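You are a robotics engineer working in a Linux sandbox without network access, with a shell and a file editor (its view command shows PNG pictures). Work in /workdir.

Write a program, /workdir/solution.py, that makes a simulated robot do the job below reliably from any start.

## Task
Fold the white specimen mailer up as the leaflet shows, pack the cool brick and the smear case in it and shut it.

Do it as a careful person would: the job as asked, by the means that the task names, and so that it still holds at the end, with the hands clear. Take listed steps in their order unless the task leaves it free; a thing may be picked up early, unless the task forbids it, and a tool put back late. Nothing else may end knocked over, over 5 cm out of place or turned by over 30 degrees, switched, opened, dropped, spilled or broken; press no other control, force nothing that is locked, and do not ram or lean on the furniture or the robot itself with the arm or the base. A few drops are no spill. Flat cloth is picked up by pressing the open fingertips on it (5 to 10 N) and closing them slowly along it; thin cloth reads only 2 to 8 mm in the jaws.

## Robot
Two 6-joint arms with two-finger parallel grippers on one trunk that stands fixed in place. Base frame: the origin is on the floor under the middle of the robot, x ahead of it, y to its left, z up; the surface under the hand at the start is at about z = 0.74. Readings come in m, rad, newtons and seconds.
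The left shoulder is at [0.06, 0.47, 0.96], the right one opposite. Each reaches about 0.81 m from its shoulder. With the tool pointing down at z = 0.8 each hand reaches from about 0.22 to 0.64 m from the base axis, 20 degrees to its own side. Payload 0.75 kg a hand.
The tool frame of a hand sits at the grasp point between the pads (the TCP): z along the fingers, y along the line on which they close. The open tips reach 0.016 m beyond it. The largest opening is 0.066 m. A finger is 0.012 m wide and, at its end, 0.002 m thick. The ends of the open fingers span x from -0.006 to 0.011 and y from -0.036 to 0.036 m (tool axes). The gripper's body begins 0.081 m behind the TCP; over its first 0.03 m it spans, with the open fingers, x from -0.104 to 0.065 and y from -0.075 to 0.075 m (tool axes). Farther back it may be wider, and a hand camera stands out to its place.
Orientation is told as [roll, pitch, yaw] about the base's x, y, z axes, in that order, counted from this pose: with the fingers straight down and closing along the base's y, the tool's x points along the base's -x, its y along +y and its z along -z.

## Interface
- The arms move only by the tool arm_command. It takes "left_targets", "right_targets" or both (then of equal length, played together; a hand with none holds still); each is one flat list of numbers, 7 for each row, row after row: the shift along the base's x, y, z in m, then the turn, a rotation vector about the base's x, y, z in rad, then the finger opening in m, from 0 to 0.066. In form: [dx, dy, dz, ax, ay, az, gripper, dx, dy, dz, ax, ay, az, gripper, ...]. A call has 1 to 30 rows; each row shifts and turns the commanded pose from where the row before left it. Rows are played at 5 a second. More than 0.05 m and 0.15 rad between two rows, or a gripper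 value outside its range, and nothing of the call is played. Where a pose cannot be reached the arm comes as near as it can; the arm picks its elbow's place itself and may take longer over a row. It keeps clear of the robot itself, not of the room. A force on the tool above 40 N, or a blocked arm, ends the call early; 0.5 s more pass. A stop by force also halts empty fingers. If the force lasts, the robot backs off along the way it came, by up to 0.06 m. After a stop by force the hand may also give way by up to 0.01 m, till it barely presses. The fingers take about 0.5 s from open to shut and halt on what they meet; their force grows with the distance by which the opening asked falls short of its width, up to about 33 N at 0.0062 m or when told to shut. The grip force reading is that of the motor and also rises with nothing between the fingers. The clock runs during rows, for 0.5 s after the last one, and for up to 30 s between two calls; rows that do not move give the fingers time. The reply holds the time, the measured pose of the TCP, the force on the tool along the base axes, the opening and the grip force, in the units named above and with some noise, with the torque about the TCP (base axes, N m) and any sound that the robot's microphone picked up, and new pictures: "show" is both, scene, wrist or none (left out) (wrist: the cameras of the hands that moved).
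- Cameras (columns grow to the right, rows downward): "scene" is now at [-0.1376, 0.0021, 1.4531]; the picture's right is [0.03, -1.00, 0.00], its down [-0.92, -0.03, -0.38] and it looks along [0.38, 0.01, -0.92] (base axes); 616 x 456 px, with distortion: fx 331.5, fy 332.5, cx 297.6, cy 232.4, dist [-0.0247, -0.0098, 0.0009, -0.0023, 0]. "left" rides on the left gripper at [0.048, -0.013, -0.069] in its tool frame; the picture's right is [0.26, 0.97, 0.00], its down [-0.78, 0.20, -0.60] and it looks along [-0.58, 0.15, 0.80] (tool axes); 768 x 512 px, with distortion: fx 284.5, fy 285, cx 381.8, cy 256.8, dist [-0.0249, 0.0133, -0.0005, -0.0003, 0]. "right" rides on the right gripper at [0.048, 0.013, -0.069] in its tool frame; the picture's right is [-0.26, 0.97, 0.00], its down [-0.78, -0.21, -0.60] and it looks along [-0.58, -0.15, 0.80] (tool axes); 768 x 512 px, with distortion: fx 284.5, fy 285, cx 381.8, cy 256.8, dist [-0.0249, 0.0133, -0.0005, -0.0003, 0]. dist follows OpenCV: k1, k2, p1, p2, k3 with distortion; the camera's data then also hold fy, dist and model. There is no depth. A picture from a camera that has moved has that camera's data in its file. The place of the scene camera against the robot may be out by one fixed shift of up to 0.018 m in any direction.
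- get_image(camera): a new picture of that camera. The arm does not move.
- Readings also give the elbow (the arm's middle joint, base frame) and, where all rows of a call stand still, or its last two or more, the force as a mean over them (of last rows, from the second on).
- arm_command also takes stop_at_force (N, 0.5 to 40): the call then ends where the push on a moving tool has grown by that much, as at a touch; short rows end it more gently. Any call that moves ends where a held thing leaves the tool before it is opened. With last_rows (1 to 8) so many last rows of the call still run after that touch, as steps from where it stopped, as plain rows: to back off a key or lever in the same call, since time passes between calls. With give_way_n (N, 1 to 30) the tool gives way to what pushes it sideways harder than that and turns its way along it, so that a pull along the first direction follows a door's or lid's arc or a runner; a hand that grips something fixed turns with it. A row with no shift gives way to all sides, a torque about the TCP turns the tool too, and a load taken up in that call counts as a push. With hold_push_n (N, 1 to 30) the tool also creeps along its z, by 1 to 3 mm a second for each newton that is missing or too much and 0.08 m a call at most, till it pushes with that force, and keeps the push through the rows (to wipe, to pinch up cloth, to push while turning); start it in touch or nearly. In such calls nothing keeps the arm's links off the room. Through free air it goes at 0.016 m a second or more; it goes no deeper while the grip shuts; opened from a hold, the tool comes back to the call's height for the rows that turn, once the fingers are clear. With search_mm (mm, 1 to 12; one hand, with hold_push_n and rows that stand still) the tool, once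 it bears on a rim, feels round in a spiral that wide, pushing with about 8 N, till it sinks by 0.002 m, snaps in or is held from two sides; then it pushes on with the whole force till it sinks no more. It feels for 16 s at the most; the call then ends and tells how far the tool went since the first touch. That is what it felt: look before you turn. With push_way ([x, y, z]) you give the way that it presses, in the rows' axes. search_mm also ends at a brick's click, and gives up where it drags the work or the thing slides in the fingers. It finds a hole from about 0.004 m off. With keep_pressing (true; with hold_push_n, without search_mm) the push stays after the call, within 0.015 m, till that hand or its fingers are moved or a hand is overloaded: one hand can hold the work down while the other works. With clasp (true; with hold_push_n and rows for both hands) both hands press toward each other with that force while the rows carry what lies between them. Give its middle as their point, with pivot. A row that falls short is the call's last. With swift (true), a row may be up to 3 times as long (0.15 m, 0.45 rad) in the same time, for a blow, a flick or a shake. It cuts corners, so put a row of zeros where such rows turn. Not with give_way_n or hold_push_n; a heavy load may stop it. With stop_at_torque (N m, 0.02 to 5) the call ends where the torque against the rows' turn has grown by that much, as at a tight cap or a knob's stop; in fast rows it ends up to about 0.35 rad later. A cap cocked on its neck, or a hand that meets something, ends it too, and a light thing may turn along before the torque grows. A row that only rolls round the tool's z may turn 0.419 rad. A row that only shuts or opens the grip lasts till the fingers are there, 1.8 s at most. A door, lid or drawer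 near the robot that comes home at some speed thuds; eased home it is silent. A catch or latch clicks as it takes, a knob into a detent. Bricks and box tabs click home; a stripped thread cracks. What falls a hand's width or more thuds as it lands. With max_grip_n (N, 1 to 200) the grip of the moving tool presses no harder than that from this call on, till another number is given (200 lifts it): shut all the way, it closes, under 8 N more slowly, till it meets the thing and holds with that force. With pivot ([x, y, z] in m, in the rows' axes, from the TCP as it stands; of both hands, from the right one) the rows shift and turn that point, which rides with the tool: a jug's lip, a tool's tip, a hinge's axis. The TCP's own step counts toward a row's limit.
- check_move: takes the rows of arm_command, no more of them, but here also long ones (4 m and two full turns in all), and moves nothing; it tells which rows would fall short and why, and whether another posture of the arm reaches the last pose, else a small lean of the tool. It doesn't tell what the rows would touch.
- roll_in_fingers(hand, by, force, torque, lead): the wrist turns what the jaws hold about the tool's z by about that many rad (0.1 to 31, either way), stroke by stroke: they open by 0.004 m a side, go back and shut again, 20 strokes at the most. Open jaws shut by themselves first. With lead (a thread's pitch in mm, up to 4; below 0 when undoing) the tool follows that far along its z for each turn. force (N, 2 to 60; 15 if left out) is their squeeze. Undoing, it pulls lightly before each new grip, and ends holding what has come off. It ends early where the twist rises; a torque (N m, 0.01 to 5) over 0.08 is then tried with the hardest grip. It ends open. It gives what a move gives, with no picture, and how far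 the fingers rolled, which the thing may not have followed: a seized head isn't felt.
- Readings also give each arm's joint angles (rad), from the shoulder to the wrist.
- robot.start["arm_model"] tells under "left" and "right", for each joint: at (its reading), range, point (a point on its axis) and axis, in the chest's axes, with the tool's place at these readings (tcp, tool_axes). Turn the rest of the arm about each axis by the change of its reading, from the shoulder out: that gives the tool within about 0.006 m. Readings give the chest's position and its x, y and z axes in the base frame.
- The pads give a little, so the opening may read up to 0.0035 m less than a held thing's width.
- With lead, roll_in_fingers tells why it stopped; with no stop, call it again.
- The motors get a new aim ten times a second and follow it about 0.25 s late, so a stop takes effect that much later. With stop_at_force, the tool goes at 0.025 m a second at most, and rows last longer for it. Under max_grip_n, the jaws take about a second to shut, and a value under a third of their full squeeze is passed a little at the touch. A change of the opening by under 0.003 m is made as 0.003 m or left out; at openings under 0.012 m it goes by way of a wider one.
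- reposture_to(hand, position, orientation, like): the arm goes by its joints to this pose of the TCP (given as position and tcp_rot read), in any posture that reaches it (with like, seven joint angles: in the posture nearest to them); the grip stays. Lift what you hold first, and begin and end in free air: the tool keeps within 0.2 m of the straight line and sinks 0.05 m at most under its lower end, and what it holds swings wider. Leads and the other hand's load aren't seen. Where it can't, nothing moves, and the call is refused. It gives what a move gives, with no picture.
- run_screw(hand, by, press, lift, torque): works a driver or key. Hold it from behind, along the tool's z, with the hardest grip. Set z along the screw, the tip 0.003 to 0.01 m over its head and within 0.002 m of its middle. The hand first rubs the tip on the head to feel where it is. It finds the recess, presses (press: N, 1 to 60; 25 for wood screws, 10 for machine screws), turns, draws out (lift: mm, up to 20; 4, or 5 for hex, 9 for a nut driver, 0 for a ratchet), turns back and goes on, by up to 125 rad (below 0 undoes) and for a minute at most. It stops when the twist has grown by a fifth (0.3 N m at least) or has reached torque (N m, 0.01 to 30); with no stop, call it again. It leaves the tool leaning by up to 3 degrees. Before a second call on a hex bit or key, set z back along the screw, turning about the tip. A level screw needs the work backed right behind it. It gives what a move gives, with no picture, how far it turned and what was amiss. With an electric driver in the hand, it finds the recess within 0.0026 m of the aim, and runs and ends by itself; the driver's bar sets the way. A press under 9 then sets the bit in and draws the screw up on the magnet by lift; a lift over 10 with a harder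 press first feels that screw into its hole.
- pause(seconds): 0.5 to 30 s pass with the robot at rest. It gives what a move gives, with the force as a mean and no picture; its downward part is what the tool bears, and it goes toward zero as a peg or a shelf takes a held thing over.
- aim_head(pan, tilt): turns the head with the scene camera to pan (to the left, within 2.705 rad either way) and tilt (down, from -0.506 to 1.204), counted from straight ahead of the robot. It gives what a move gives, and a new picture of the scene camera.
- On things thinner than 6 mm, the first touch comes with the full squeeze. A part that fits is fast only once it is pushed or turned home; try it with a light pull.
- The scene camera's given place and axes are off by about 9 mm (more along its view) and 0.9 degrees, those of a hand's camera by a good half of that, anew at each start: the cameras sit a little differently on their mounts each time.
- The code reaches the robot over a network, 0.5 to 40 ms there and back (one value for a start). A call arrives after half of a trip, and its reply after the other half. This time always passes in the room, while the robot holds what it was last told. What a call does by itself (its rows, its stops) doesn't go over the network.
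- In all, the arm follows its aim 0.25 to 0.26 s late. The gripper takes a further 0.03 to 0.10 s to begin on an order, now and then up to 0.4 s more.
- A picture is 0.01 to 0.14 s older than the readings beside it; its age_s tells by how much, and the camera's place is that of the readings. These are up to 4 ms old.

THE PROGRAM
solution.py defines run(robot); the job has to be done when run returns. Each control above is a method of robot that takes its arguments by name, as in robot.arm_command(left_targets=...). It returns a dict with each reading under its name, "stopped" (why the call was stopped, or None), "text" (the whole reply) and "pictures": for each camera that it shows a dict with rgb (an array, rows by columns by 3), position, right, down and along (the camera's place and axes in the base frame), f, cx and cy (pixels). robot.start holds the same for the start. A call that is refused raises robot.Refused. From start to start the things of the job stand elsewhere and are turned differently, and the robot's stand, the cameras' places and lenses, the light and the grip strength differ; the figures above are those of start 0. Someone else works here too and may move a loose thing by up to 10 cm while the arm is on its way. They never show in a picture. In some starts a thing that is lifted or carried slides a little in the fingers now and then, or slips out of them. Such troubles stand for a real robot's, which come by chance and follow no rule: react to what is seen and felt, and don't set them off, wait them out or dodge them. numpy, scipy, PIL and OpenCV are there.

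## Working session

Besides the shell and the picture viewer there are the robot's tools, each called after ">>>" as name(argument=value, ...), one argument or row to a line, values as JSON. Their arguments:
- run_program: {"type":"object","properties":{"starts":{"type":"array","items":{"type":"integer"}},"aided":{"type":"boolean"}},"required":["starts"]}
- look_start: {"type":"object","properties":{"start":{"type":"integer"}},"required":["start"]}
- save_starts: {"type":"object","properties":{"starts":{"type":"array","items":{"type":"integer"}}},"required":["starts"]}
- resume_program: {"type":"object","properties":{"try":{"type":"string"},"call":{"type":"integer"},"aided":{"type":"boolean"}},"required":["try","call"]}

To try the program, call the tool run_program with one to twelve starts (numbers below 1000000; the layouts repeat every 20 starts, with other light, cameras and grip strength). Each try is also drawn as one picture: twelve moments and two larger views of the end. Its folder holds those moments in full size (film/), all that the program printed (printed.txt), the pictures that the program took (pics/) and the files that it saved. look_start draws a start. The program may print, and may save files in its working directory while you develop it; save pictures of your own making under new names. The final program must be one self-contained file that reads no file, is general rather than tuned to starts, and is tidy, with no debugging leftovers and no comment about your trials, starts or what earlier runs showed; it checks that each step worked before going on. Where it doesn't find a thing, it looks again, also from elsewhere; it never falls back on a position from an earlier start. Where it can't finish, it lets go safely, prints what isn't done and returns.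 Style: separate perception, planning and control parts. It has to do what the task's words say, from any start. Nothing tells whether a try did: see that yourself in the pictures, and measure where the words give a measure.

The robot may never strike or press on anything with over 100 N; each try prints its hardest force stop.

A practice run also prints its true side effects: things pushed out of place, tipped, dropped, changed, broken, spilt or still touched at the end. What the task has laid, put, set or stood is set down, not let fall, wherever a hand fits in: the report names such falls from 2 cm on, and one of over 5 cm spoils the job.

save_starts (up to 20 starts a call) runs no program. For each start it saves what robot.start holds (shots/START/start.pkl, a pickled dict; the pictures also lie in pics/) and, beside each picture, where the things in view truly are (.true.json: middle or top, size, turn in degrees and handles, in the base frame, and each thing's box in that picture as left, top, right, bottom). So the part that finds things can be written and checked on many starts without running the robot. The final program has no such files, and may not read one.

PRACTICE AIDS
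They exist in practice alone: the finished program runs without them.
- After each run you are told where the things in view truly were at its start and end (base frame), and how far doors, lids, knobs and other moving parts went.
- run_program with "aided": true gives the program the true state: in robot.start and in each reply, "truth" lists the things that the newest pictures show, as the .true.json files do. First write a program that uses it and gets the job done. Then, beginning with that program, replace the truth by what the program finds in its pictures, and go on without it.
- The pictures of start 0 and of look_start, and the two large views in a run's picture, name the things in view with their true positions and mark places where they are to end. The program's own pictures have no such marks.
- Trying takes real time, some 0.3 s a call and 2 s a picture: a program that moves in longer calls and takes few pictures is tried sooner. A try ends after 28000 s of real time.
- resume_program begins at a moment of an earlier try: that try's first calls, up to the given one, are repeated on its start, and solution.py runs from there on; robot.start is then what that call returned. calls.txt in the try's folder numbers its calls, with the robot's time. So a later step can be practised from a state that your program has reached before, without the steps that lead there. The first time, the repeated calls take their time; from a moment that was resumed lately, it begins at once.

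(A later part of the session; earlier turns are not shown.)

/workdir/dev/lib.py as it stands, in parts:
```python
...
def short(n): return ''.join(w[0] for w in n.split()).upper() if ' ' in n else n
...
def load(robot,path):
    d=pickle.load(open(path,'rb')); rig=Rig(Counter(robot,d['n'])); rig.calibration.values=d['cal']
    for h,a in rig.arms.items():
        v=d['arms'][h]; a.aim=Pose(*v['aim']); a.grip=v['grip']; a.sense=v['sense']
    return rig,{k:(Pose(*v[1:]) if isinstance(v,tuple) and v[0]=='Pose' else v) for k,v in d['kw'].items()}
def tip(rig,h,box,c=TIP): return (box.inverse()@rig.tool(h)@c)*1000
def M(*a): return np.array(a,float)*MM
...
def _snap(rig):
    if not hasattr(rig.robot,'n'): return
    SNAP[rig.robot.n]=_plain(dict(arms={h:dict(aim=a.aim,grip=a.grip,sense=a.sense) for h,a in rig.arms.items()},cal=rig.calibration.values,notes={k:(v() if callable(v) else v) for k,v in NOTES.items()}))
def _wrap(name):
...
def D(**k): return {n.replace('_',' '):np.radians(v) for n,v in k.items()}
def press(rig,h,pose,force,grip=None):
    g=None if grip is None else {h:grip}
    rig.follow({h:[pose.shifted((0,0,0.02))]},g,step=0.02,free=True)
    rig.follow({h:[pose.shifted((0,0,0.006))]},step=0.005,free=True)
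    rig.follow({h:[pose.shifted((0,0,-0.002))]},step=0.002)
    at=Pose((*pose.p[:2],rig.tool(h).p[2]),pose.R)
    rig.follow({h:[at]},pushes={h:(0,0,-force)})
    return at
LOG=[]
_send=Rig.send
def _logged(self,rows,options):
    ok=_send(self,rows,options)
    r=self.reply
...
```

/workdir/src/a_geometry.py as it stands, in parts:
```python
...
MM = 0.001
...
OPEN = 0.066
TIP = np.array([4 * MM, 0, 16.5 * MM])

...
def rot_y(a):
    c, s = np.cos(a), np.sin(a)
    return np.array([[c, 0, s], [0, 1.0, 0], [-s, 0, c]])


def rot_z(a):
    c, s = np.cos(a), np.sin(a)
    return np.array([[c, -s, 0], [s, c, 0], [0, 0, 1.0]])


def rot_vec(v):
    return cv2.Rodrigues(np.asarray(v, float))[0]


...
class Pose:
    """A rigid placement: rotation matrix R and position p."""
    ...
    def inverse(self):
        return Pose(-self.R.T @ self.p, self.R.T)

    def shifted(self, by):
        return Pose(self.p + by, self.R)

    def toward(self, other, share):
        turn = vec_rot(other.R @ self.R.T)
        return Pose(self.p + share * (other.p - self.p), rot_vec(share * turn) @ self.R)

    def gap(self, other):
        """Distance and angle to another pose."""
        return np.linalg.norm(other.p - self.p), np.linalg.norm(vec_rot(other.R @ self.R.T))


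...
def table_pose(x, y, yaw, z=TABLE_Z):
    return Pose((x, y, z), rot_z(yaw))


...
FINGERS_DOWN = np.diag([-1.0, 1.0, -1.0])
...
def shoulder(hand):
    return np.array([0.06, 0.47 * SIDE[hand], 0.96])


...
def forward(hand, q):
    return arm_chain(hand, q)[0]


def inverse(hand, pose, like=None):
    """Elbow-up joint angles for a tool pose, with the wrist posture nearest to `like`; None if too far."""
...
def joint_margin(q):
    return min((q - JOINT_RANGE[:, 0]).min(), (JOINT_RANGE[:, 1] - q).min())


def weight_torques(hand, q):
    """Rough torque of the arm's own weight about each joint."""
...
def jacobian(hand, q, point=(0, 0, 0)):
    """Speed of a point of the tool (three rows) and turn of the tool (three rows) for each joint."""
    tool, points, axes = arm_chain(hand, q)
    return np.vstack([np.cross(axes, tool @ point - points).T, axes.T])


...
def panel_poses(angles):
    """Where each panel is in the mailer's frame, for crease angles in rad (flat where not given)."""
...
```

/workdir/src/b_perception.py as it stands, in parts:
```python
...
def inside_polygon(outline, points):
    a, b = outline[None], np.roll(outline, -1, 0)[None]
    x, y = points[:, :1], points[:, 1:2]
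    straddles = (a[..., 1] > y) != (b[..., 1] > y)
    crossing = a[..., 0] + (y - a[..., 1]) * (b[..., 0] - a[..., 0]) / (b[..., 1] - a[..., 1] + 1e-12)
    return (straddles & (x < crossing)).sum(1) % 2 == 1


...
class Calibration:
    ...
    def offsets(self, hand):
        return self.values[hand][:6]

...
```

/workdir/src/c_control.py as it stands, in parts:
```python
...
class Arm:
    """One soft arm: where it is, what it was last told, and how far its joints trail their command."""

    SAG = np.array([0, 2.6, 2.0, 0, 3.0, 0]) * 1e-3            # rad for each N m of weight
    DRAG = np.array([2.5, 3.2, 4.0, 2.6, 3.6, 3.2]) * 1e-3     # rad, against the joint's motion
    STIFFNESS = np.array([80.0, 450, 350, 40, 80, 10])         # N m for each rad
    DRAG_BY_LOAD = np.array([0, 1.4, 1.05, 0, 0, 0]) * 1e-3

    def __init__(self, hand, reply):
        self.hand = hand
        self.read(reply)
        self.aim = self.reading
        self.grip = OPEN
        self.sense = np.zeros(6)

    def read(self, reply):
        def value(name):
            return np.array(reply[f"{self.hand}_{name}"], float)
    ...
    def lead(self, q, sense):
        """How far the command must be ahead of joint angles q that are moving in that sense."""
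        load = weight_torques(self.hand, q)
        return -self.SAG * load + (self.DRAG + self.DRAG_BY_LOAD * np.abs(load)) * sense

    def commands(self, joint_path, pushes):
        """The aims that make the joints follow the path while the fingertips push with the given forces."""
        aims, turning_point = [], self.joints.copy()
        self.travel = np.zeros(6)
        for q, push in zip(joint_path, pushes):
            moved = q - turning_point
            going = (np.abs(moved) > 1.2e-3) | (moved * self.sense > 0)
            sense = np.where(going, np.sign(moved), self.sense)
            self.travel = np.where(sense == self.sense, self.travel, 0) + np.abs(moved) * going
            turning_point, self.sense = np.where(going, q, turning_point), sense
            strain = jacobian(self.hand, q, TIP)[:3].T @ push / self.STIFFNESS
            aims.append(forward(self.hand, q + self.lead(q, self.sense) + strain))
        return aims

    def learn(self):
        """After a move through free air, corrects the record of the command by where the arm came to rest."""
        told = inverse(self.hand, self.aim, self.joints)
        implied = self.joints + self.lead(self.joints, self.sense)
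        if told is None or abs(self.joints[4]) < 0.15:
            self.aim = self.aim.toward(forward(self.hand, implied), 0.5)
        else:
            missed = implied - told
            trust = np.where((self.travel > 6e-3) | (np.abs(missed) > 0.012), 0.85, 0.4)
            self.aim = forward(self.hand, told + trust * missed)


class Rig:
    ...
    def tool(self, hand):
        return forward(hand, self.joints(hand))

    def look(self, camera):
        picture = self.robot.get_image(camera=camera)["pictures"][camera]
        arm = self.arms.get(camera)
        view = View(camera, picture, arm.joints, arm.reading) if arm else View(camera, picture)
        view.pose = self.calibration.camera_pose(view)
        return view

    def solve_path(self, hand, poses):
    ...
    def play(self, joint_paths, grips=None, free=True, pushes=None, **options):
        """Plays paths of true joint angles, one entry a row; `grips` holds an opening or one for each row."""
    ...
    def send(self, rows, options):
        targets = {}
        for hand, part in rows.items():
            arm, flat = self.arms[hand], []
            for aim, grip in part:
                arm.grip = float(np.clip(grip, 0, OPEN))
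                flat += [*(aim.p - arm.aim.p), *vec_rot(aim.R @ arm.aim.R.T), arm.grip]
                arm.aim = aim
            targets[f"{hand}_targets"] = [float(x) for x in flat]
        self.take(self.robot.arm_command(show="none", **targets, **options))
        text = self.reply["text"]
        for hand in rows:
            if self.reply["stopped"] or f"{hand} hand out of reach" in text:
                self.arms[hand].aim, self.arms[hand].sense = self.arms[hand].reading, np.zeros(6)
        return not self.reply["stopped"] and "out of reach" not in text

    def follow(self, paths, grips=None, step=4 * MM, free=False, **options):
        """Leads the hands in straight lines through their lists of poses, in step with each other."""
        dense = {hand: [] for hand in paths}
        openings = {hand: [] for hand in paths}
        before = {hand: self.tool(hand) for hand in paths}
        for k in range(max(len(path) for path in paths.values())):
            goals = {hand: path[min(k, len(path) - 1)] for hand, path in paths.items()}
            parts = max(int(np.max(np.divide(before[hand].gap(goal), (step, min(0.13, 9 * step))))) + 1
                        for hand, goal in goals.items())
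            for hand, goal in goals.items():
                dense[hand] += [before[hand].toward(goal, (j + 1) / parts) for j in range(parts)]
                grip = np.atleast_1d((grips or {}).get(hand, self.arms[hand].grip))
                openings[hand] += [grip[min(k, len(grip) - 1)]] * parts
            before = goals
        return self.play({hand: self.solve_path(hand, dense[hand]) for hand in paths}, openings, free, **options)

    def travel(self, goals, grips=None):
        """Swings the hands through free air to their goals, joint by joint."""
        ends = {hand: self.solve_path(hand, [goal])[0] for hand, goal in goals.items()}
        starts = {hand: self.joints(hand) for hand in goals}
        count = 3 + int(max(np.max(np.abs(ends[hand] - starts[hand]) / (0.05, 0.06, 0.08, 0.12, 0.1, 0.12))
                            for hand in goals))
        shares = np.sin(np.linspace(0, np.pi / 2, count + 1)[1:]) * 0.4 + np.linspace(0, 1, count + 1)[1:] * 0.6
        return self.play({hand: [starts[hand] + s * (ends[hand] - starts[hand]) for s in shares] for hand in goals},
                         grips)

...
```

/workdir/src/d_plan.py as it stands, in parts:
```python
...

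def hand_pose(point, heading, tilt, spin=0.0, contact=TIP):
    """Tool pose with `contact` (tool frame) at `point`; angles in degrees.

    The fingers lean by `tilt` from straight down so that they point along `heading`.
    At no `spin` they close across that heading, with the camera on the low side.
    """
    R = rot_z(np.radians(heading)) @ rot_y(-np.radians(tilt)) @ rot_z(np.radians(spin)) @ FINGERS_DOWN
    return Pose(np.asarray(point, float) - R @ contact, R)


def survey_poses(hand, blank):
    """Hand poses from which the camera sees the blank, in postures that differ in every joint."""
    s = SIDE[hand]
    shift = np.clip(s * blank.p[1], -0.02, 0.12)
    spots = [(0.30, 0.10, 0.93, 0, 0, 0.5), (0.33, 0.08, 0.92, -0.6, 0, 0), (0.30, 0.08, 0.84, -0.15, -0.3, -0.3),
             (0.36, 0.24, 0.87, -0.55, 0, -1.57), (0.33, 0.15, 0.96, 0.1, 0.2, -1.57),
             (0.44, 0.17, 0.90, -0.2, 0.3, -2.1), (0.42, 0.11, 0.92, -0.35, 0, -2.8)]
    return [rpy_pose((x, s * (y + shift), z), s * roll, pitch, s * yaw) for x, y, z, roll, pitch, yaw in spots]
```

```bash
cd /workdir; cat > /tmp/l.py <<'EOF'
exec(open('/workdir/dev/lib.py').read())
L=pickle.load(open('runs/028_start12/log.pkl','rb'))
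for e in L:
    d=e['left']; qa=inverse('left',Pose(*d['aim']),d['q']); J=jacobian('left',d['q']); tau=-J.T@np.r_[d['F'],d['T']]
    print(e['n'],e['ok'],((qa-d['q'])*1000).round(0),tau,d['F'],((Pose(*d['aim']).p-forward('left',d['q']).p)*1000).round(0))
EOF
python /tmp/l.py; head -30 runs/028_start12/calls.txt | tail -5;  sed -n 50,60p runs/028_start12/calls.txt
```

```text
50 True [-11.  12. -18.  21.  -9. -24.] [ 0.18 -0.06 -1.58  0.03 -1.42  0.02] [-3.   5.9  1.9] [ 4. -4. -2.]
51 True [ 2. -7. -5. 11. -4.  3.] [-0.26 -0.03 -0.32 -0.06 -0.31 -0.01] [-1.   0.7  0.5] [-1. -5.  5.]
52 True [  6. -12.  -0.   2.  -9.   3.] [ 0.15  0.85 -1.39  0.14 -1.66  0.04] [-3.5  6.6  4.6] [-1. -5.  6.]
53 True [  6. -36.   8.   2.   1.   3.] [-0.04  1.18  2.47  0.11  1.56  0.06] [ 4.3 -7.2 -0.7] [-1. -5. 18.]
54 True [  2. -28.   9.  -2.  -1.  -1.] [-0.14  0.39  0.37 -0.1   0.22 -0.03] [ 0.  -0.6  0.3] [ 1. -3. 13.]
55 True [  1. -23.  14.  -1. -10.  -2.] [-0.14  0.27  0.42 -0.01  0.21  0.02] [ 0.5 -1.3  0.1] [ 0. -2.  9.]
56 True [ 13. -22.  12.   1.  -9.  -1.] [0.6  3.13 2.52 0.25 0.75 0.02] [ 3.23 -3.35  4.35] [-6. -5.  8.]
57 True [  4. -22.  13.  -1. -10.   0.] [ 0.04  0.39  0.43  0.06  0.18 -0.01] [ 0.65 -0.94  0.39] [-1. -3.  9.]
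58 True [ 22. -23.  13.   1.  -8.  -1.] [ 1.    3.8   2.51  0.34  0.51 -0.01] [ 3.03 -1.45  6.01] [-10.  -8.   9.]
59 True [ 22. -13.   9.   2.  -3.  -0.] [1.01 5.25 3.25 0.34 0.46 0.  ] [ 3.3  -1.81  8.77] [-10.  -7.   5.]
60 True [  2. -29.   9.  -3.  -4.   0.] [ 0.38  0.42  0.8   0.15  0.54 -0.02] [ 1.81 -1.77 -0.24] [ 1. -3. 13.]
61 True [  2. -20.   8.  -3.  -4.  -0.] [-0.05  0.31  0.45  0.01  0.23 -0.02] [ 0.59 -1.25  0.13] [ 1. -2.  9.]
62 True [  1. -20.  16.  -1.  -3.  -1.] [-0.04  2.84  2.16 -0.01  0.68  0.03] [ 1.58 -2.71  3.95] [-1.  0.  7.]
63 True [  1. -20.   9.   0. -10.  -2.] [ 0.13 -0.24 -0.96 -0.02 -0.78 -0.05] [-1.61  3.02  0.97] [ 1. -3.  8.]
64 True [  1. -20.   9.   1.  -3.  -2.] [0.04 0.7  0.98 0.08 0.47 0.04] [ 1.66 -2.52  0.42] [ 0. -2.  8.]
65 True [  2. -20.   9.   3.  -3.  -3.] [-0.13  0.18 -0.18  0.01 -0.17  0.02] [-0.84  1.08  0.64] [-0. -2.  8.]
66 True [  1. -20.   9.  -8.  -3.  -0.] [-0.01  0.4   0.26 -0.02  0.14 -0.03] [-0.07  0.02  0.49] [ 1. -1.  9.]
67 True [  6. -20.   7.   4.  -5.  -0.] [ 0.32  1.07  1.2   0.11  0.63 -0.  ] [ 1.87 -1.98  0.81] [-2. -4.  9.]
68 True [  1. -20.   7.   3.   1.  -5.] [ 0.13  0.65  0.79  0.04  0.46 -0.  ] [ 1.14 -1.45  0.34] [-0. -2.  9.]
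69 True [  1. -19.   5.  -1.  -2.  -4.] [ 0.06  3.41  2.08  0.04  0.37 -0.03] [ 0.84 -1.34  5.56] [ 1. -2.  9.]
70 True [  1. -18.   5.  -1.   2.  -4.] [ 0.01  0.26  0.33 -0.    0.25 -0.01] [ 0.29 -0.51  0.03] [ 0. -2.  9.]
71 True [  1. -18.   5.   0.  -0.   5.] [-0.09  0.12 -0.03  0.04 -0.06  0.03] [-0.32  0.31  0.32] [ 0. -2.  9.]
72 True [  2. -18.   5.  -1.  -0.  -1.] [-0.    1.38  1.48  0.01  0.62 -0.01] [ 1.84 -3.18  1.39] [ 0. -2.  9.]
73 True [  2. -18.   5.  -1.  -0.   8.] [-0.    0.85  0.54  0.02  0.09  0.02] [ 0.32 -0.49  1.39] [ 0. -2.  9.]
74 True [  2. -44.   0.  -2.  -4.   2.] [-0.16 -1.65 -0.93 -0.06  0.02  0.02] [-0.6  0.5 -3.1] [ 3. -6. 24.]
75 True [ -5. -35.   4. -14.   4.  17.] [ 0.29 -0.31  0.99 -0.04  0.54  0.06] [ 3.4 -0.9 -2.5] [ 3.  1. 10.]
76 True [ 1. -1. -3. -0. -6.  2.] [ 0.05  0.82  0.9  -0.13 -0.01  0.03] [ 1.5 -0.5  1.8] [ 2. -0.  0.]
77 True [  7.   2. -15.   4.  -5.  -3.] [-0.04  1.95 -2.41  0.45 -1.32  0.04] [-7.9  5.2 11.6] [ 6. -4.  2.]
78 True [  7.   4. -13.   7.  -6.  -5.] [-0.1   2.45 -1.43  0.19 -1.13  0.  ] [-6.4  3.7 11.6] [ 5. -3.  0.]
79 True [  5.   8.  -8.  17. -10. -23.] [-0.24  3.95 -0.59 -0.04 -1.54 -0.01] [-6.   3.2 16.1] [ 3. -2. -1.]
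80 True [  5.  12.  -5.  13. -14. -24.] [-0.06  4.75  0.21 -0.27 -1.47 -0.12] [-4.8  2.7 17.9] [ 2. -1. -3.]
81 True [ 29.  11.  -5.  13. -13. -23.] [ 1.74  6.13 -0.61  0.13 -1.35 -0.11] [-6.38 10.1  24.59] [-3. -8. -3.]
82 True [-20.  11.  -6.  10. -13. -19.] [-1.23  5.37 -0.95 -0.12 -2.39 -0.02] [-9.49  1.89 22.12] [ 7.  6. -3.]
83 True [  6.  11.  -5.   9. -14. -17.] [ 0.48  5.53 -0.78  0.   -1.79 -0.1 ] [-7.41  6.4  22.64] [ 2. -1. -3.]
84 True [  6.  19.  -6.   8. -14. -17.] [ 0.14  6.69 -0.57 -0.07 -2.04 -0.07] [-8.75  5.97 26.47] [ 0. -0. -6.]
85 True [  3.   4.  -6.  15. -11. -22.] [-0.04  4.06 -0.09 -0.16 -1.39 -0.06] [-4.72  2.93 15.72] [ 4. -1. -1.]
86 True [  3.  12.  -6.  15. -11. -22.] [ 0.19  4.87 -0.4  -0.08 -1.59 -0.05] [-6.12  4.65 19.32] [ 2. -1. -3.]
87 True [  3.  12.   2.  15. -11. -22.] [ 0.04  5.54  0.56 -0.23 -1.41 -0.04] [-4.8   3.19 20.14] [-1.  0. -4.]
88 True [  4.  12. -14.   9. -11.  -8.] [ 0.33  4.91 -2.49  0.34 -2.12 -0.09] [-10.96   8.18  23.28] [ 5. -2. -2.]
89 True [  5.  12.  -7.   4. -11.  -2.] [ 0.67  6.37 -0.76  0.15 -2.02 -0.  ] [-7.73  7.89 26.13] [ 2. -1. -3.]
90 True [ 10.  10. -13.   9. -12.   8.] [ 0.49  4.85 -2.02  0.45 -1.78  0.07] [-9.63  8.31 21.98] [ 4. -4. -2.]
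91 True [ -0.  13.  -3. -11. -10. -16.] [-0.18  6.08  1.23 -0.59 -1.69 -0.18] [-3.92  1.67 21.31] [ 0.  2. -5.]
92 True [  2.  12.  -5.  14. -11.  -4.] [ 0.47  4.84 -0.62  0.24 -1.51  0.1 ] [-5.94  6.25 19.88] [ 2. -1. -3.]
93 True [  6.  10.  -2.  18.   1. -19.] [ 0.46  3.88  0.57 -0.1  -0.59  0.02] [-2.76  3.19 13.43] [-2. -3. -2.]
94 True [  0.  14.  -9.   4. -22.  -4.] [-0.01  6.39 -1.22  0.13 -2.56  0.01] [-9.41  6.86 27.12] [ 5.  1. -4.]
95 True [ 1. 14. -8.  7. -6. -8.] [-0.06  5.36 -0.32 -0.02 -1.65  0.01] [-6.76  4.31 21.  ] [ 2. -1. -3.]
96 True [ -0.  13.  -4.  22.  -8. -21.] [-0.16  4.81 -0.5  -0.03 -1.54  0.01] [-6.87  3.86 18.95] [ 2. -0. -3.]
97 True [  2.  13.  -6.   9. -10. -20.] [-0.08  5.5  -0.54 -0.11 -2.03 -0.1 ] [-7.19  4.54 22.3 ] [ 2. -0. -3.]
98 True [  2.  13.  -5.  14. -11.  -7.] [-0.21  4.78  0.15 -0.12 -1.57  0.03] [-4.94  2.87 18.17] [ 2. -0. -3.]
99 True [ -1. -20. -19.   3.   6.  -2.] [-0.12 -1.09 -0.91  0.15  0.02 -0.03] [-1.  0. -3.] [10. -4. 11.]
26 43.2 s arm_command
27 44.2 s arm_command
28 44.2 s get_image
29 47.2 s arm_command
30 48.1 s arm_command
50 81.6 s arm_command
51 83.7 s arm_command
52 85.0 s arm_command
53 85.8 s arm_command
54 86.5 s arm_command
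55 87.2 s arm_command
56 88.6 s arm_command
57 89.9 s arm_command
58 91.2 s arm_command
59 92.6 s arm_command
60 93.9 s arm_command
```

```bash
cd /workdir; cat > /tmp/l.py <<'EOF'
exec(open('/workdir/dev/lib.py').read())
L=pickle.load(open('runs/028_start12/log.pkl','rb'))
X=[];Y=[]
for e in L:
    if not 77<=e['n']<=98: continue
    d=e['left']; qa=inverse('left',Pose(*d['aim']),d['q']); J=jacobian('left',d['q']); tau=-J.T@np.r_[d['F'],d['T']]
    X.append(qa-d['q']);Y.append(tau)
X=np.array(X);Y=np.array(Y)
for j in range(6):
    p=np.polyfit(X[:,j],Y[:,j],1); print(j,p,np.std(Y[:,j]-np.polyval(p,X[:,j])),np.std(Y[:,j]))
print(weight_torques('left',d['q']),d['q'])
A=np.c_[X,np.ones(len(X))]; S=np.linalg.lstsq(A,Y,rcond=None)[0]; print(S.T, np.std(Y-A@S,0))
EOF
python /tmp/l.py
```

```text
0 [59.02 -0.11] 0.23644050608090691 0.5200511249486002
1 [282.42   1.85] 0.5917475670360424 1.1571726496745403
2 [197.96   0.71] 0.4247549278965259 0.898565898493655
3 [ 3.69 -0.03] 0.23640845454322307 0.2376220391264137
4 [74.98 -0.87] 0.2756771858857903 0.41866296654725865
5 [4.39 0.03] 0.05393356199215834 0.06689380867526022
[ 0.    5.65  1.81 -0.14 -0.18 -0.  ] [ 0.35  0.42  2.28  0.98  0.48 -0.55]
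[[ 60.68  16.66  26.53   3.77  -3.69  13.45  -0.02]
 [ 15.91 201.52  77.64 -39.01 -88.81   2.3    2.69]
 [  1.11  -8.79 203.34 -36.96  32.09  -9.74   1.43]
 [  6.35  -1.17 -29.75  16.44  -3.68  13.92  -0.22]
 [ 20.6  -44.75  44.74   8.5   54.47   3.08  -0.42]
 [ -1.93  -3.48   4.32   7.13   1.27   7.68   0.09]] [0.2  0.39 0.35 0.09 0.14 0.02]
```

```bash
cd /workdir; cat > /tmp/l.py <<'EOF'
exec(open('/workdir/dev/lib.py').read())
L=pickle.load(open('runs/028_start12/log.pkl','rb'))
t=0
for e in L[:26]:
    d=e['left']; qa=inverse('left',Pose(*d['aim']),d['q']); J=jacobian('left',d['q']); tau=-J.T@np.r_[d['F'],d['T']]
    print(e['n'],f"{e['t']-t:.1f}",(qa*1000).round(0),(d['q']*1000).round(0),tau[:3],(forward('left',d['q'])@TIP*1000).round(1)); t=e['t']
EOF
python /tmp/l.py
```

```text
50 81.6 [1045.  859. 1065.   -9. 1197. -502.] [1056.  847. 1083.  -31. 1207. -478.] [ 0.18 -0.06 -1.58] [334.1   1.4 792.3]
51 2.1 [1040.  915. 1092.   -9. 1130. -502.] [1039.  923. 1097.  -20. 1134. -505.] [-0.26 -0.03 -0.32] [338.8   8.2 747.2]
52 1.3 [1045.  929. 1078.   -9. 1119. -496.] [1040.  940. 1078.  -12. 1128. -498.] [ 0.15  0.85 -1.39] [338.8   3.6 742.4]
53 0.8 [1045.  899. 1096.   -9. 1118. -496.] [1040.  936. 1087.  -10. 1117. -499.] [-0.04  1.18  2.47] [338.7   3.4 742.5]
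54 0.7 [1045.  905. 1100.  -14. 1125. -496.] [1043.  934. 1090.  -11. 1126. -495.] [-0.14  0.39  0.37] [336.    4.8 742.7]
55 0.7 [1045.  911. 1103.  -13. 1118. -502.] [1044.  934. 1089.  -12. 1128. -501.] [-0.14  0.27  0.42] [335.6   4.7 742.7]
56 1.4 [1070.  911. 1103.  -13. 1118. -502.] [1057.  933. 1091.  -14. 1127. -501.] [0.6  3.13 2.52] [330.    1.4 743.1]
57 1.3 [1020.  911. 1103.  -13. 1118. -502.] [1016.  933. 1090.  -13. 1128. -502.] [0.04 0.39 0.43] [348.4  12.7 742.9]
58 1.3 [1045.  911. 1103.  -13. 1118. -502.] [1023.  934. 1090.  -14. 1126. -502.] [1.   3.8  2.51] [345.6  10.7 742.7]
59 1.4 [1045.  919. 1103.  -13. 1118. -502.] [1024.  932. 1095.  -15. 1121. -502.] [1.01 5.25 3.25] [345.7  10.6 742.6]
60 1.3 [1045.  903. 1103.  -13. 1118. -502.] [1043.  932. 1094.  -10. 1122. -502.] [0.38 0.42 0.8 ] [335.7   4.6 742.7]
61 1.3 [1045.  911. 1103.  -13. 1118. -502.] [1044.  932. 1095.  -10. 1121. -502.] [-0.05  0.31  0.45] [335.6   4.6 742.7]
62 1.3 [1045.  911. 1111.  -13. 1118. -502.] [1044.  932. 1095.  -12. 1120. -501.] [-0.04  2.84  2.16] [335.7   4.6 742.6]
63 1.4 [1045.  911. 1095.  -13. 1118. -502.] [1044.  931. 1086.  -14. 1128. -500.] [ 0.13 -0.24 -0.96] [336.7   3.2 745.3]
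64 1.3 [1045.  911. 1103.  -13. 1118. -502.] [1044.  931. 1095.  -14. 1121. -500.] [0.04 0.7  0.98] [336.    4.4 743.1]
65 1.3 [1045.  911. 1103.   27. 1118. -502.] [1044.  931. 1094.   24. 1121. -499.] [-0.13  0.18 -0.18] [329.8   0.6 743.2]
66 1.4 [1045.  911. 1103.  -53. 1118. -502.] [1044.  931. 1095.  -45. 1121. -502.] [-0.01  0.4   0.26] [341.4   7.6 743.2]
67 1.3 [1045.  911. 1103.  -13. 1118. -502.] [1039.  931. 1096.  -17. 1122. -502.] [0.32 1.07 1.2 ] [338.6   6.8 742.8]
68 1.3 [1045.  911. 1103.  -13. 1138. -502.] [1044.  931. 1096.  -16. 1136. -497.] [0.13 0.65 0.79] [334.4   8.  742.8]
69 1.4 [1045.  911. 1103.  -13. 1098. -502.] [1044.  930. 1098.  -12. 1100. -499.] [0.06 3.41 2.08] [337.5   1.3 742.7]
70 1.3 [1045.  911. 1103.  -13. 1118. -502.] [1044.  929. 1099.  -12. 1115. -499.] [0.01 0.26 0.33] [335.9   4.3 742.9]
71 1.3 [1045.  911. 1103.  -13. 1118. -462.] [1044.  929. 1098.  -13. 1118. -467.] [-0.09  0.12 -0.03] [335.6   4.7 742.9]
72 1.4 [1045.  911. 1103.  -13. 1118. -542.] [1044.  930. 1099.  -12. 1118. -541.] [-0.    1.38  1.48] [335.8   4.8 742.7]
73 1.3 [1045.  911. 1103.  -13. 1118. -502.] [1044.  930. 1099.  -12. 1118. -510.] [-0.    0.85  0.54] [335.7   4.8 742.7]
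74 1.3 [1045.  826. 1065.  -15. 1205. -496.] [1044.  870. 1065.  -12. 1208. -498.] [-0.16 -1.65 -0.93] [337.5   1.9 784.5]
75 4.2 [ 351.  273. 2280.  827.  556. -334.] [ 356.  308. 2276.  841.  552. -352.] [ 0.29 -0.31  0.99] [345.  272.3 776.8]
```

```bash
cd /workdir; python - <<'EOF'
import re
s=open('src/c_control.py').read()
old=s[s.index("    def commands(self"):s.index("    def learn(self)")]
new='''    def commands(self, joint_path, pushes):
        """The aims that make the joints follow the path while the fingertips push with the given forces."""
        aims = []
        self.travel = np.zeros(6)
        for q, push in zip(joint_path, pushes):
            strain = jacobian(self.hand, q, TIP)[:3].T @ push / self.STIFFNESS
            moved = q + self.GIVE * strain - self.turning_point
            going = (np.abs(moved) > 1.2e-3) | (moved * self.sense > 0)
            sense = np.where(going, np.sign(moved), self.sense)
            self.travel = np.where(sense == self.sense, self.travel, 0) + np.abs(moved) * going
            self.turning_point, self.sense = self.turning_point + moved * going, sense
            aims.append(forward(self.hand, q + self.lead(q, self.sense) + strain))
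            self.goal, self.push = q, np.array(push, float)
        return aims

    def restart(self):
        """Plans the next move from where the arm is, not from where it was sent."""
        self.goal, self.turning_point, self.push = self.joints, self.joints, np.zeros(3)

'''
s=s.replace(old,new)
s=s.replace("np.array([80.0, 450, 350, 40, 80, 10])         # N m for each rad","np.array([60.0, 260, 210, 30, 60, 10])         # N m for each rad\n    GIVE = 0.2                                                 # share of the strain that the joints really move")
s=s.replace("        self.sense = np.zeros(6)\n\n    def read","        self.sense = np.zeros(6)\n        self.restart()\n\n    def read")
s=s.replace("            self.aim = forward(self.hand, told + trust * missed)\n","            self.aim = forward(self.hand, told + trust * missed)\n        self.restart()\n")
s=s.replace("self.arms[hand].aim, self.arms[hand].sense = self.arms[hand].reading, np.zeros(6)\n","self.arms[hand].aim, self.arms[hand].sense = self.arms[hand].reading, np.zeros(6)\n                self.arms[hand].restart()\n")
s=s.replace("before = {hand: self.tool(hand) for hand in paths}","before = {hand: self.goal(hand) for hand in paths}")
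s=s.replace("    def look(self, camera):","    def goal(self, hand):\n        return forward(hand, self.arms[hand].goal + self.calibration.offsets(hand))\n\n    def look(self, camera):")
open('src/c_control.py','w').write(s)
s=open('dev/lib.py').read()
s=s.replace("dict(aim=a.aim,grip=a.grip,sense=a.sense)","dict(aim=a.aim,grip=a.grip,sense=a.sense,goal=a.goal,turning_point=a.turning_point,push=a.push)")
open('dev/lib.py','w').write(s)
EOF
cat > solution.py <<'EOF'
exec(open('/workdir/dev/lib.py').read())
def run(robot):
    rig,kw=load(robot,'/workdir/runs/006_start12/s0.pkl'); B=kw['blank']; NOTES['B']=lambda:B
    for h,pt,tilt,spin in (('left',M(150,200,0),0,0),('right',M(-20,-250,0),30,-90)):
        arm=rig.arms[h]
        H=B@hand_pose(pt,-90*SIDE[h],tilt,spin,M(4,0,16.5))
        rig.travel({h:H.shifted((0,0,0.04))},{h:0})
        rig.follow({h:[H.shifted((0,0,0.006))]},step=0.006,free=True)
        rig.follow({h:[H]},step=0.002,pushes={h:(0,0,-2)})
        for f in ((0,0,-5),(0,0,-10),(0,0,-20),(8,0,-20),(-8,0,-20),(0,8,-20),(0,-8,-20),(8,8,-22),(-8,-8,-22),(8,-8,-22),(-8,8,-22),(0,0,-10),(0,0,-3)): 
            rig.follow({h:[H]*4},pushes={h:f}); print(f,tip(rig,h,B),-np.array(rig.reply[h+'_mean force']))
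        rig.follow({h:[H.shifted((0,0,0.04))]},step=0.01,free=True)
EOF
```

```text
(no output)
```

>>> resume_program(
  try="runs/006_start12",
  call=49,
  aided=false,
)

```text
start 12: the program ran to its end; ended at 131 s after 34 calls; force stops 0; side effects: none; picture: runs/029_start12/film.png
truly, at the start (base frame, m): white specimen mailer middle [0.336, 0.004, 0.741], turned -88.0 degrees; cool brick middle [0.305, 0.377, 0.748], turned -115.0 degrees; white specimen mailer inside top [0.34, 0.004, 0.743], turned -88.0 degrees; smear case middle [0.434, -0.285, 0.748], turned 118.0 degrees; white specimen mailer left inner wall middle [0.328, 0.195, 0.741], turned to 0.0 degrees (shut 90.0, open 0.0); white specimen mailer left wall top middle [0.329, 0.164, 0.741], turned to 0.0 degrees (shut 90.0, open 0.0); white specimen mailer left outer wall middle [0.331, 0.131, 0.741], turned to -0.0 degrees (shut 90.0, open 0.0); white specimen mailer left back ear middle [0.415, 0.127, 0.741], turned to 0.0 degrees (shut 90.0, open 0.0); white specimen mailer left front ear middle [0.247, 0.12, 0.741], turned to -0.0 degrees (shut 90.0, open 0.0); white specimen mailer left lid wing middle [0.502, 0.119, 0.741], turned to 0.0 degrees (shut 90.0, open 0.0); white specimen mailer right front ear middle [0.257, -0.119, 0.741], turned to -0.0 degrees (shut 90.0, open 0.0); white specimen mailer back wall middle [0.421, 0.007, 0.741], turned to -0.0 degrees (shut 90.0, open 0.0); white specimen mailer right outer wall middle [0.341, -0.123, 0.741], turned to -0.0 degrees (shut 90.0, open 0.0); white specimen mailer front wall middle [0.251, 0.0, 0.741], turned to 0.0 degrees (shut 90.0, open 0.0); white specimen mailer right wall top middle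 [0.342, -0.156, 0.741], turned to 0.0 degrees (shut 90.0, open 0.0); white specimen mailer right inner wall middle [0.344, -0.188, 0.741], turned to 0.0 degrees (shut 90.0, open 0.0)
truly, at the end (base frame, m): white specimen mailer middle [0.336, 0.004, 0.741], turned -88.0 degrees; cool brick middle [0.305, 0.377, 0.748], turned -115.0 degrees; white specimen mailer inside top [0.34, 0.004, 0.743], turned -88.0 degrees; smear case middle [0.434, -0.285, 0.748], turned 118.0 degrees; white specimen mailer right inner wall middle [0.344, -0.188, 0.741], turned to 0.0 degrees (shut 90.0, open 0.0); white specimen mailer left lid wing middle [0.502, 0.119, 0.741], turned to 0.0 degrees (shut 90.0, open 0.0); white specimen mailer left back ear middle [0.415, 0.127, 0.741], turned to 0.0 degrees (shut 90.0, open 0.0); white specimen mailer right wall top middle [0.342, -0.156, 0.741], turned to 0.0 degrees (shut 90.0, open 0.0); white specimen mailer right outer wall middle [0.341, -0.123, 0.741], turned to -0.0 degrees (shut 90.0, open 0.0); white specimen mailer left inner wall middle [0.328, 0.195, 0.741], turned to 0.0 degrees (shut 90.0, open 0.0); white specimen mailer left wall top middle [0.329, 0.164, 0.741], turned to 0.0 degrees (shut 90.0, open 0.0); white specimen mailer right front ear middle [0.257, -0.119, 0.741], turned to -0.0 degrees (shut 90.0, open 0.0); white specimen mailer left outer wall middle [0.331, 0.131, 0.741], turned to -0.0 degrees (shut 90.0, open 0.0); white specimen mailer right back ear middle [0.425, -0.112, 0.741], turned to 0.0 degrees (shut 90.0, open 0.0); white specimen mailer lid middle [0.505, 0.011, 0.741], turned to -0.0 degrees (shut 90.0, open 0.0); white specimen mailer back wall middle [0.421, 0.007, 0.741], turned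 to -0.0 degrees (shut 90.0, open 0.0)
truly, parts that move: white specimen mailer left inner wall turns from 90 (shut) to 0 (open) degrees: 0 at the start, 0 to 0 on the way, 0 at the end; white specimen mailer left wall top turns from 90 (shut) to 0 (open) degrees: 0 at the start, 0 to 0 on the way, 0 at the end; white specimen mailer left outer wall turns from 90 (shut) to 0 (open) degrees: -0 at the start, -0 to -0 on the way, -0 at the end; white specimen mailer left back ear turns from 90 (shut) to 0 (open) degrees: 0 at the start, 0 to 0 on the way, 0 at the end; white specimen mailer left front ear turns from 90 (shut) to 0 (open) degrees: -0 at the start, -0 to -0 on the way, -0 at the end; white specimen mailer left lid wing turns from 90 (shut) to 0 (open) degrees: 0 at the start, 0 to 0 on the way, 0 at the end; white specimen mailer right front ear turns from 90 (shut) to 0 (open) degrees: -0 at the start, -0 to -0 on the way, -0 at the end; white specimen mailer back wall turns from 90 (shut) to 0 (open) degrees: -0 at the start, -0 to -0 on the way, -0 at the end
(0, 0, -5) [150.86 201.19  -0.02] [  6.51  -5.43 -12.92]
(0, 0, -10) [150.94 201.3   -0.03] [ -0.53  -0.99 -21.05]
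(0, 0, -20) [150.94 201.39  -0.03] [ -1.97  -0.63 -26.68]
(8, 0, -20) [151.16 201.29  -0.22] [ 14.76  -3.06 -28.52]
(-8, 0, -20) [150.67 201.48   0.16] [-16.12   1.68 -27.88]
(0, 8, -20) [150.76 201.53  -0.02] [ -3.55  12.81 -22.81]
(0, -8, -20) [151.04 201.13   0.06] [  0.39 -13.51 -17.46]
(8, 8, -22) [152.78 203.47   0.29] [  9.87   8.57 -14.03]
(-8, -8, -22) [152.57 203.54   0.46] [-13.45 -12.62 -32.26]
(8, -8, -22) [153.21 202.91   0.05] [ 13.91 -13.58 -20.57]
(-8, 8, -22) [150.27 205.13   0.28] [-12.01   9.8  -24.53]
(0, 0, -10) [150.52 204.89   0.08] [  3.55  -4.56 -10.71]
(0, 0, -3) [151.84 201.46   0.28] [ 0.61 -1.22 -0.62]
(0, 0, -5) [ -20.13 -250.61    0.7 ] [  8.58   5.7  -20.08]
(0, 0, -10) [ -20.2  -250.65    0.54] [  7.34   4.71 -24.75]
(0, 0, -20) [ -20.06 -250.77    0.55] [  5.23   2.93 -36.34]
(8, 0, -20) [ -19.98 -250.66    0.46] [ 16.7    3.19 -25.93]
(-8, 0, -20) [ -20.68 -250.82    0.75] [-12.63  -4.9  -20.59]
(0, 8, -20) [ -20.52 -250.59    0.65] [ -0.6    8.   -13.79]
(0, -8, -20) [ -20.49 -250.83    0.55] [  1.47 -12.54 -21.11]
(8, 8, -22) [ -20.01 -250.36    0.74] [ 12.73   7.26 -14.89]
(-8, -8, -22) [ -20.59 -251.36    0.86] [-13.28 -17.48 -24.35]
(8, -8, -22) [ -20.1  -251.24    0.54] [ 18.37  -5.3  -30.72]
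(-8, 8, -22) [ -23.33 -251.43    0.86] [-13.27   3.74 -18.56]
(0, 0, -10) [ -23.38 -251.23    0.71] [ 5.35  0.46 -7.68]
(0, 0, -3) [ -18.11 -252.8     1.78] [1.48 0.42 0.34]
```

```bash
cd /workdir; cat > dev/clear.py <<'EOF'
"""Offline clearance checks (mm)."""
from scipy.spatial import ConvexHull
from functools import lru_cache
def _box(x,y,z): return np.array([(a,b,c) for a in x for b in y for c in z],float)
def _part(P):
    h=ConvexHull(P); eq=np.unique(h.equations.round(6),axis=0)
    E={tuple(sorted((s[i],s[(i+1)%3]))) for s in h.simplices for i in range(3)}
    pts=np.vstack([P[a]+np.linspace(0,1,int(np.linalg.norm(P[a]-P[b])/12)+2)[:,None]*(P[b]-P[a]) for a,b in E])
    return eq,P[h.vertices],np.unique(pts.round(1),axis=0)
@lru_cache(None)
def hand_parts(hand,w):
    h=w/2; parts={}
    for s,n in ((1,'f+'),(-1,'f-')):
        P=np.vstack([_box((-2,9),(h,h+2),(16.5,)),_box((-17,17),(h,h+20),(-20,)),_box((-24,25),(h,h+30),(-40,)),_box((-25,25),(h,h+40),(-81,))])*(1,s,1)
        parts[n]=_part(P)
    parts['body']=_part(_box((-35,22),(-75,75),(-81,-120)))
    parts['lump']=_part(np.vstack([_box((-120,-57),(-21,21),(-87,-135)),_box((-30,),(-21,21),(-100,-135))]))
    c=-13*SIDE[hand]
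    parts['cam']=_part(np.vstack([_box((36,65),(c-16,c+16),(-62,-110)),_box((20,),(c-16,c+16),(-81,-110))]))
    parts['wrist']=_part(_box((-38,38),(-38,38),(-120,-235)))
    return parts
def _cloud(panel):
    o=panel.outline*1000; lo,hi=o.min(0),o.max(0)
    g=np.stack(np.meshgrid(np.arange(lo[0]+3,hi[0],9),np.arange(lo[1]+3,hi[1],9)),-1).reshape(-1,2); g=g[inside_polygon(o,g)]
    rim=np.vstack([a+np.linspace(0,1,int(np.linalg.norm(b-a)/4)+2)[:,None]*(b-a) for a,b in zip(o,np.roll(o,-1,0))])
    P=np.vstack([g,rim]); return np.c_[P,np.full(len(P),1.4)]
CLOUD={n:_cloud(p) for n,p in PANELS.items()}
_names=np.concatenate([[n]*len(c) for n,c in CLOUD.items()])
def box_cloud(angles):
    P=panel_poses(angles); return np.vstack([c@P[n].R.T+P[n].p*1000 for n,c in CLOUD.items()])
def mm(pose): return Pose(pose.p*1000,pose.R)
def gaps(hand,pose,w,cloud,X,touch=(),other=None,yaw=0,floor_ok=True):
    """pose in the box frame; returns {label: gap mm}. touch: panels the fingers may touch."""
    T=mm(pose); L=T.inverse()@cloud; out={}
    near=np.linalg.norm(L-(0,0,-90),axis=1)<200; L=L[near]; N=_names[near]
    B=table_pose(X*1000,0,np.radians(yaw),740)
    for n,(eq,V,S) in hand_parts(hand,round(w)).items():
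        d=(L@eq[:,:3].T+eq[:,3]).max(1)-1.4
        if n[0]=='f': d=np.where(np.isin(N,touch),99,d)
        if len(d): k=d.argmin(); out[f'{n}/{short(N[k])}']=d[k]
        W=B@(T@S)
        if not(n[0]=='f' and floor_ok): out[f'{n}/table']=W[:,2].min()-740
        out[f'{n}/platform']=np.maximum(W[:,0]-186,W[:,2]-833).min()-15
        if other:
            O=mm(other[1]).inverse()@T; Q=O@S
            out[f'{n}/hand']=min((Q@e[:,:3].T+e[:,3]).max(1).min() for e,_,_ in hand_parts(OTHER[hand],round(other[2])).values())-10
    q=inverse(hand,table_pose(X,0,np.radians(yaw))@pose)
    if q is None: out['reach']=-50
    else:
        wr=(table_pose(X,0,np.radians(yaw))@pose)@np.array([0,0,-0.2])
        out['reach']=(0.585-np.linalg.norm(wr-shoulder(hand)))*1000+10; out['joints']=(joint_margin(q)-0.15)*100+10; out['sing']=(q[4]-0.25)*100+10
    return out
def worst(g,k=3): return ' '.join(f'{n}={v:.0f}' for n,v in sorted(g.items(),key=lambda e:e[1])[:k])
def draw(items,angles,name='/tmp/a.png',scale=1.3):
    """items: list of (hand,pose,w). Three views."""
    ims=[]; P=panel_poses(angles)
    for ax in (lambda p:(-p[:,1],-p[:,0]+60),lambda p:(p[:,0]-40,-p[:,2]+130),lambda p:(-p[:,1],-p[:,2]+130)):
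        im=np.full((int(440*scale),int(480*scale),3),255,np.uint8)
        def px(p): a,b=ax(p); return np.int32(np.c_[a+240,b+220]*scale)
        for n,pn in PANELS.items(): cv2.polylines(im,[px(1000*(P[n]@np.c_[pn.outline,np.full(len(pn.outline),CARD/2)]))],True,(0,0,0),1)
        for hand,pose,w in items:
            for n,(eq,V,S) in hand_parts(hand,round(w)).items(): cv2.polylines(im,[cv2.convexHull(px(mm(pose)@V))],True,(200,0,0) if hand=='left' else (0,0,200),1)
        ims.append(im)
    cv2.imwrite(name,np.hstack(ims))
EOF
cat > /tmp/t.py <<'EOF'
exec(open('/workdir/dev/lib.py').read()); exec(open('/workdir/dev/clear.py').read())
A=D(back=60)
H=hand_pose(M(0,20,2.8),-90,30,0); R=hand_pose(M(90,-70,40),125,72,0)
print(worst(gaps('left',H,0,box_cloud(A),0.31,('base',),('right',R,0)),6)); print(worst(gaps('right',R,0,box_cloud(A),0.31,('back','lid')),6))
draw([('left',H,0),('right',R,0)],A)
EOF
python /tmp/t.py
```

```text
body/lid=14 sing=25 cam/LO=28 body/platform=34 f+/back=35 f-/front=35
f+/RW=-9 lump/RW=3 f-/RW=5 cam/table=6 body/RW=6 joints=10
```

View /tmp/a.png

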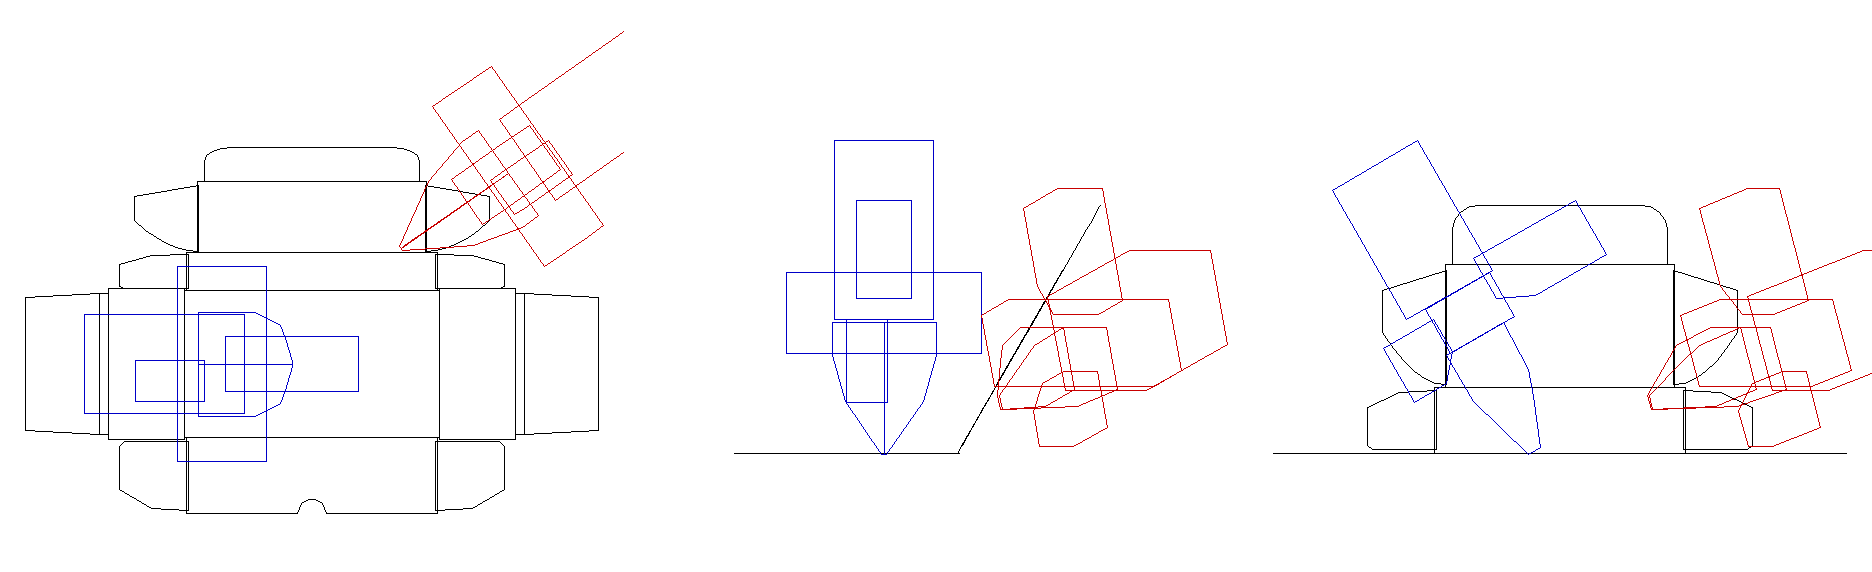

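```bash
cd /workdir; python - <<'EOF'
s=open('src/d_plan.py').read()
old=s[s.index("def hand_pose("):s.index("def survey_poses")]
new='''def attitude(lean_u, lean_v, yaw):
    """Fingers down, turned by `yaw`, with the wrist leaning toward u and v; all in degrees.

    At no yaw the fingers close along v and the camera is on the robot's side.
    """
    return rot_vec(np.radians([-lean_v, lean_u, 0])) @ rot_z(np.radians(yaw)) @ FINGERS_DOWN


def lowest_corner(R, opening=0.0, outward=None):
    """The lowest corner of the fingertips (tool frame); of one pad only if the way `outward` to it is given."""
    sides = (1, -1) if outward is None else (np.sign(R[:, 1] @ outward),)
    across = opening / 2 + (TIP_THICKNESS if outward is None else 0)
    corners = np.array([(x, s * across, TIP[2]) for x in TIP_EDGES for s in sides])
    return corners[np.argmin(corners @ R[2])]


def placed(point, R, contact=TIP):
    """The tool pose that has `contact` (tool frame) at `point`."""
    return Pose(np.asarray(point, float) - R @ contact, R)


'''
open('src/d_plan.py','w').write(s.replace(old,new))
s=open('src/a_geometry.py').read()
s=s.replace("TIP = np.array([4 * MM, 0, 16.5 * MM])","TIP = np.array([3.5 * MM, 0, 16.5 * MM])\nTIP_EDGES, TIP_THICKNESS = (-2 * MM, 9 * MM), 1.5 * MM")
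open('src/a_geometry.py','w').write(s)
s=open('dev/lib.py').read()
old=s[s.index("def press(rig"):s.index("LOG=[]")]
new='''def press(rig,h,pose,force,grip=None):
    g=None if grip is None else {h:grip}
    rig.follow({h:[pose.shifted((0,0,0.02))]},g,step=0.02,free=True)
    rig.follow({h:[pose.shifted((0,0,0.005))]},step=0.004,free=True)
    rig.follow({h:[pose]},step=0.002,pushes={h:(0,0,-1)})
    at=Pose((*pose.p[:2],rig.tool(h).p[2]),pose.R)
    rig.follow({h:[pose]*2},pushes={h:[(0,0,-force/2),(0,0,-force)]})
    return at
def tipdown(pt,R,w=0): 
    c=lowest_corner(R,w); P=placed(pt,R,TIP); return P.shifted((0,0,pt[2]-(P@c)[2]))
def look_truth(rig): rig.look('scene')
'''
open('dev/lib.py','w').write(s.replace(old,new))
s=open('src/c_control.py').read()
old=s[s.index("    def follow(self"):s.index("    def travel(self")]
new='''    def follow(self, paths, grips=None, step=4 * MM, free=False, pushes=None, **options):
        """Leads the hands in straight lines through their lists of poses, in step with each other.

        `grips` and `pushes` hold one value for a hand, or one for each of its poses.
        """
        count = max(len(path) for path in paths.values())

        def padded(values):
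            return list(values) + [values[-1]] * (count - len(values))

        knots = {hand: [(self.goal(hand), self.arms[hand].grip, self.arms[hand].push)] + list(zip(
            padded(path), padded(np.atleast_1d((grips or {}).get(hand, self.arms[hand].grip))),
            padded(np.reshape((pushes or {}).get(hand, np.zeros(3)), (-1, 3))))) for hand, path in paths.items()}
        dense = {hand: [] for hand in paths}
        for k in range(count):
            parts = max(int(np.max(np.divide(own[k][0].gap(own[k + 1][0]), (step, min(0.13, 9 * step))))) + 1
                        for own in knots.values())
            for hand, own in knots.items():
                (pose, grip, push), (next_pose, next_grip, next_push) = own[k:k + 2]
                dense[hand] += [(pose.toward(next_pose, s), grip + s * (next_grip - grip), push + s * (next_push - push))
                                for s in np.arange(1, parts + 1) / parts]
        return self.play({hand: self.solve_path(hand, [row[0] for row in rows]) for hand, rows in dense.items()},
                         {hand: [row[1] for row in rows] for hand, rows in dense.items()}, free,
                         {hand: [row[2] for row in rows] for hand, rows in dense.items()}, **options)

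'''
open('src/c_control.py','w').write(s.replace(old,new))
EOF
cat > /tmp/t.py <<'EOF'
exec(open('/workdir/dev/lib.py').read()); exec(open('/workdir/dev/clear.py').read())
H=tipdown(M(0,15,2.8),attitude(-14,22,90))
R0=attitude(12,-18,-90-20)@np.eye(3); 
for yaw in (70,-110):
  R0=attitude(8,-22,yaw); C=lowest_corner(R0,OPEN,(1,0,0)); print(C)
  for th in (0,20,40,60,80,95):
    lid=min(0.7*th,15); A=D(back=th,lid=lid); c=panel_poses(A)['lid']@M(211,-108,0)
    R=placed(c,rot_y(-np.radians(0.6*(th+lid)))@R0,C); cl=box_cloud(A)
    print(th,worst(gaps('left',H,0,cl,0.32,('base',),('right',R,66)),3),'|',worst(gaps('right',R,66,cl,0.32,('right wing',)),3))
EOF
python /tmp/t.py
```

```text
[ 0.01 -0.03  0.02]
0 sing=12 body/platform=13 joints=29 | f-/lid=7 f+/lid=12 joints=17
20 sing=12 body/platform=13 joints=29 | f-/lid=7 f+/lid=21 sing=50
40 sing=12 body/platform=13 joints=29 | f-/lid=7 sing=24 f+/lid=26
60 sing=12 body/platform=13 body/LW=29 | f-/lid=7 sing=12 f+/lid=30
80 body/lid=9 sing=12 body/platform=13 | f-/lid=7 sing=34 f+/lid=34
95 body/lid=-19 wrist/tuck=7 sing=12 | body/platform=5 f+/platform=5 f-/lid=7
[-0.    0.03  0.02]
0 sing=12 body/platform=13 joints=29 | f+/lid=7 f-/lid=12 joints=19
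20 sing=12 body/platform=13 joints=29 | f+/lid=7 f-/lid=21 sing=49
40 sing=12 body/platform=13 joints=29 | f+/lid=7 sing=22 f-/lid=26
60 sing=12 body/platform=13 body/LW=29 | f+/lid=7 sing=11 joints=29
80 body/lid=9 sing=12 body/platform=13 | f+/lid=7 body/platform=29 sing=34
95 body/lid=-19 wrist/tuck=7 sing=12 | body/platform=1 f-/platform=2 f+/lid=7
```

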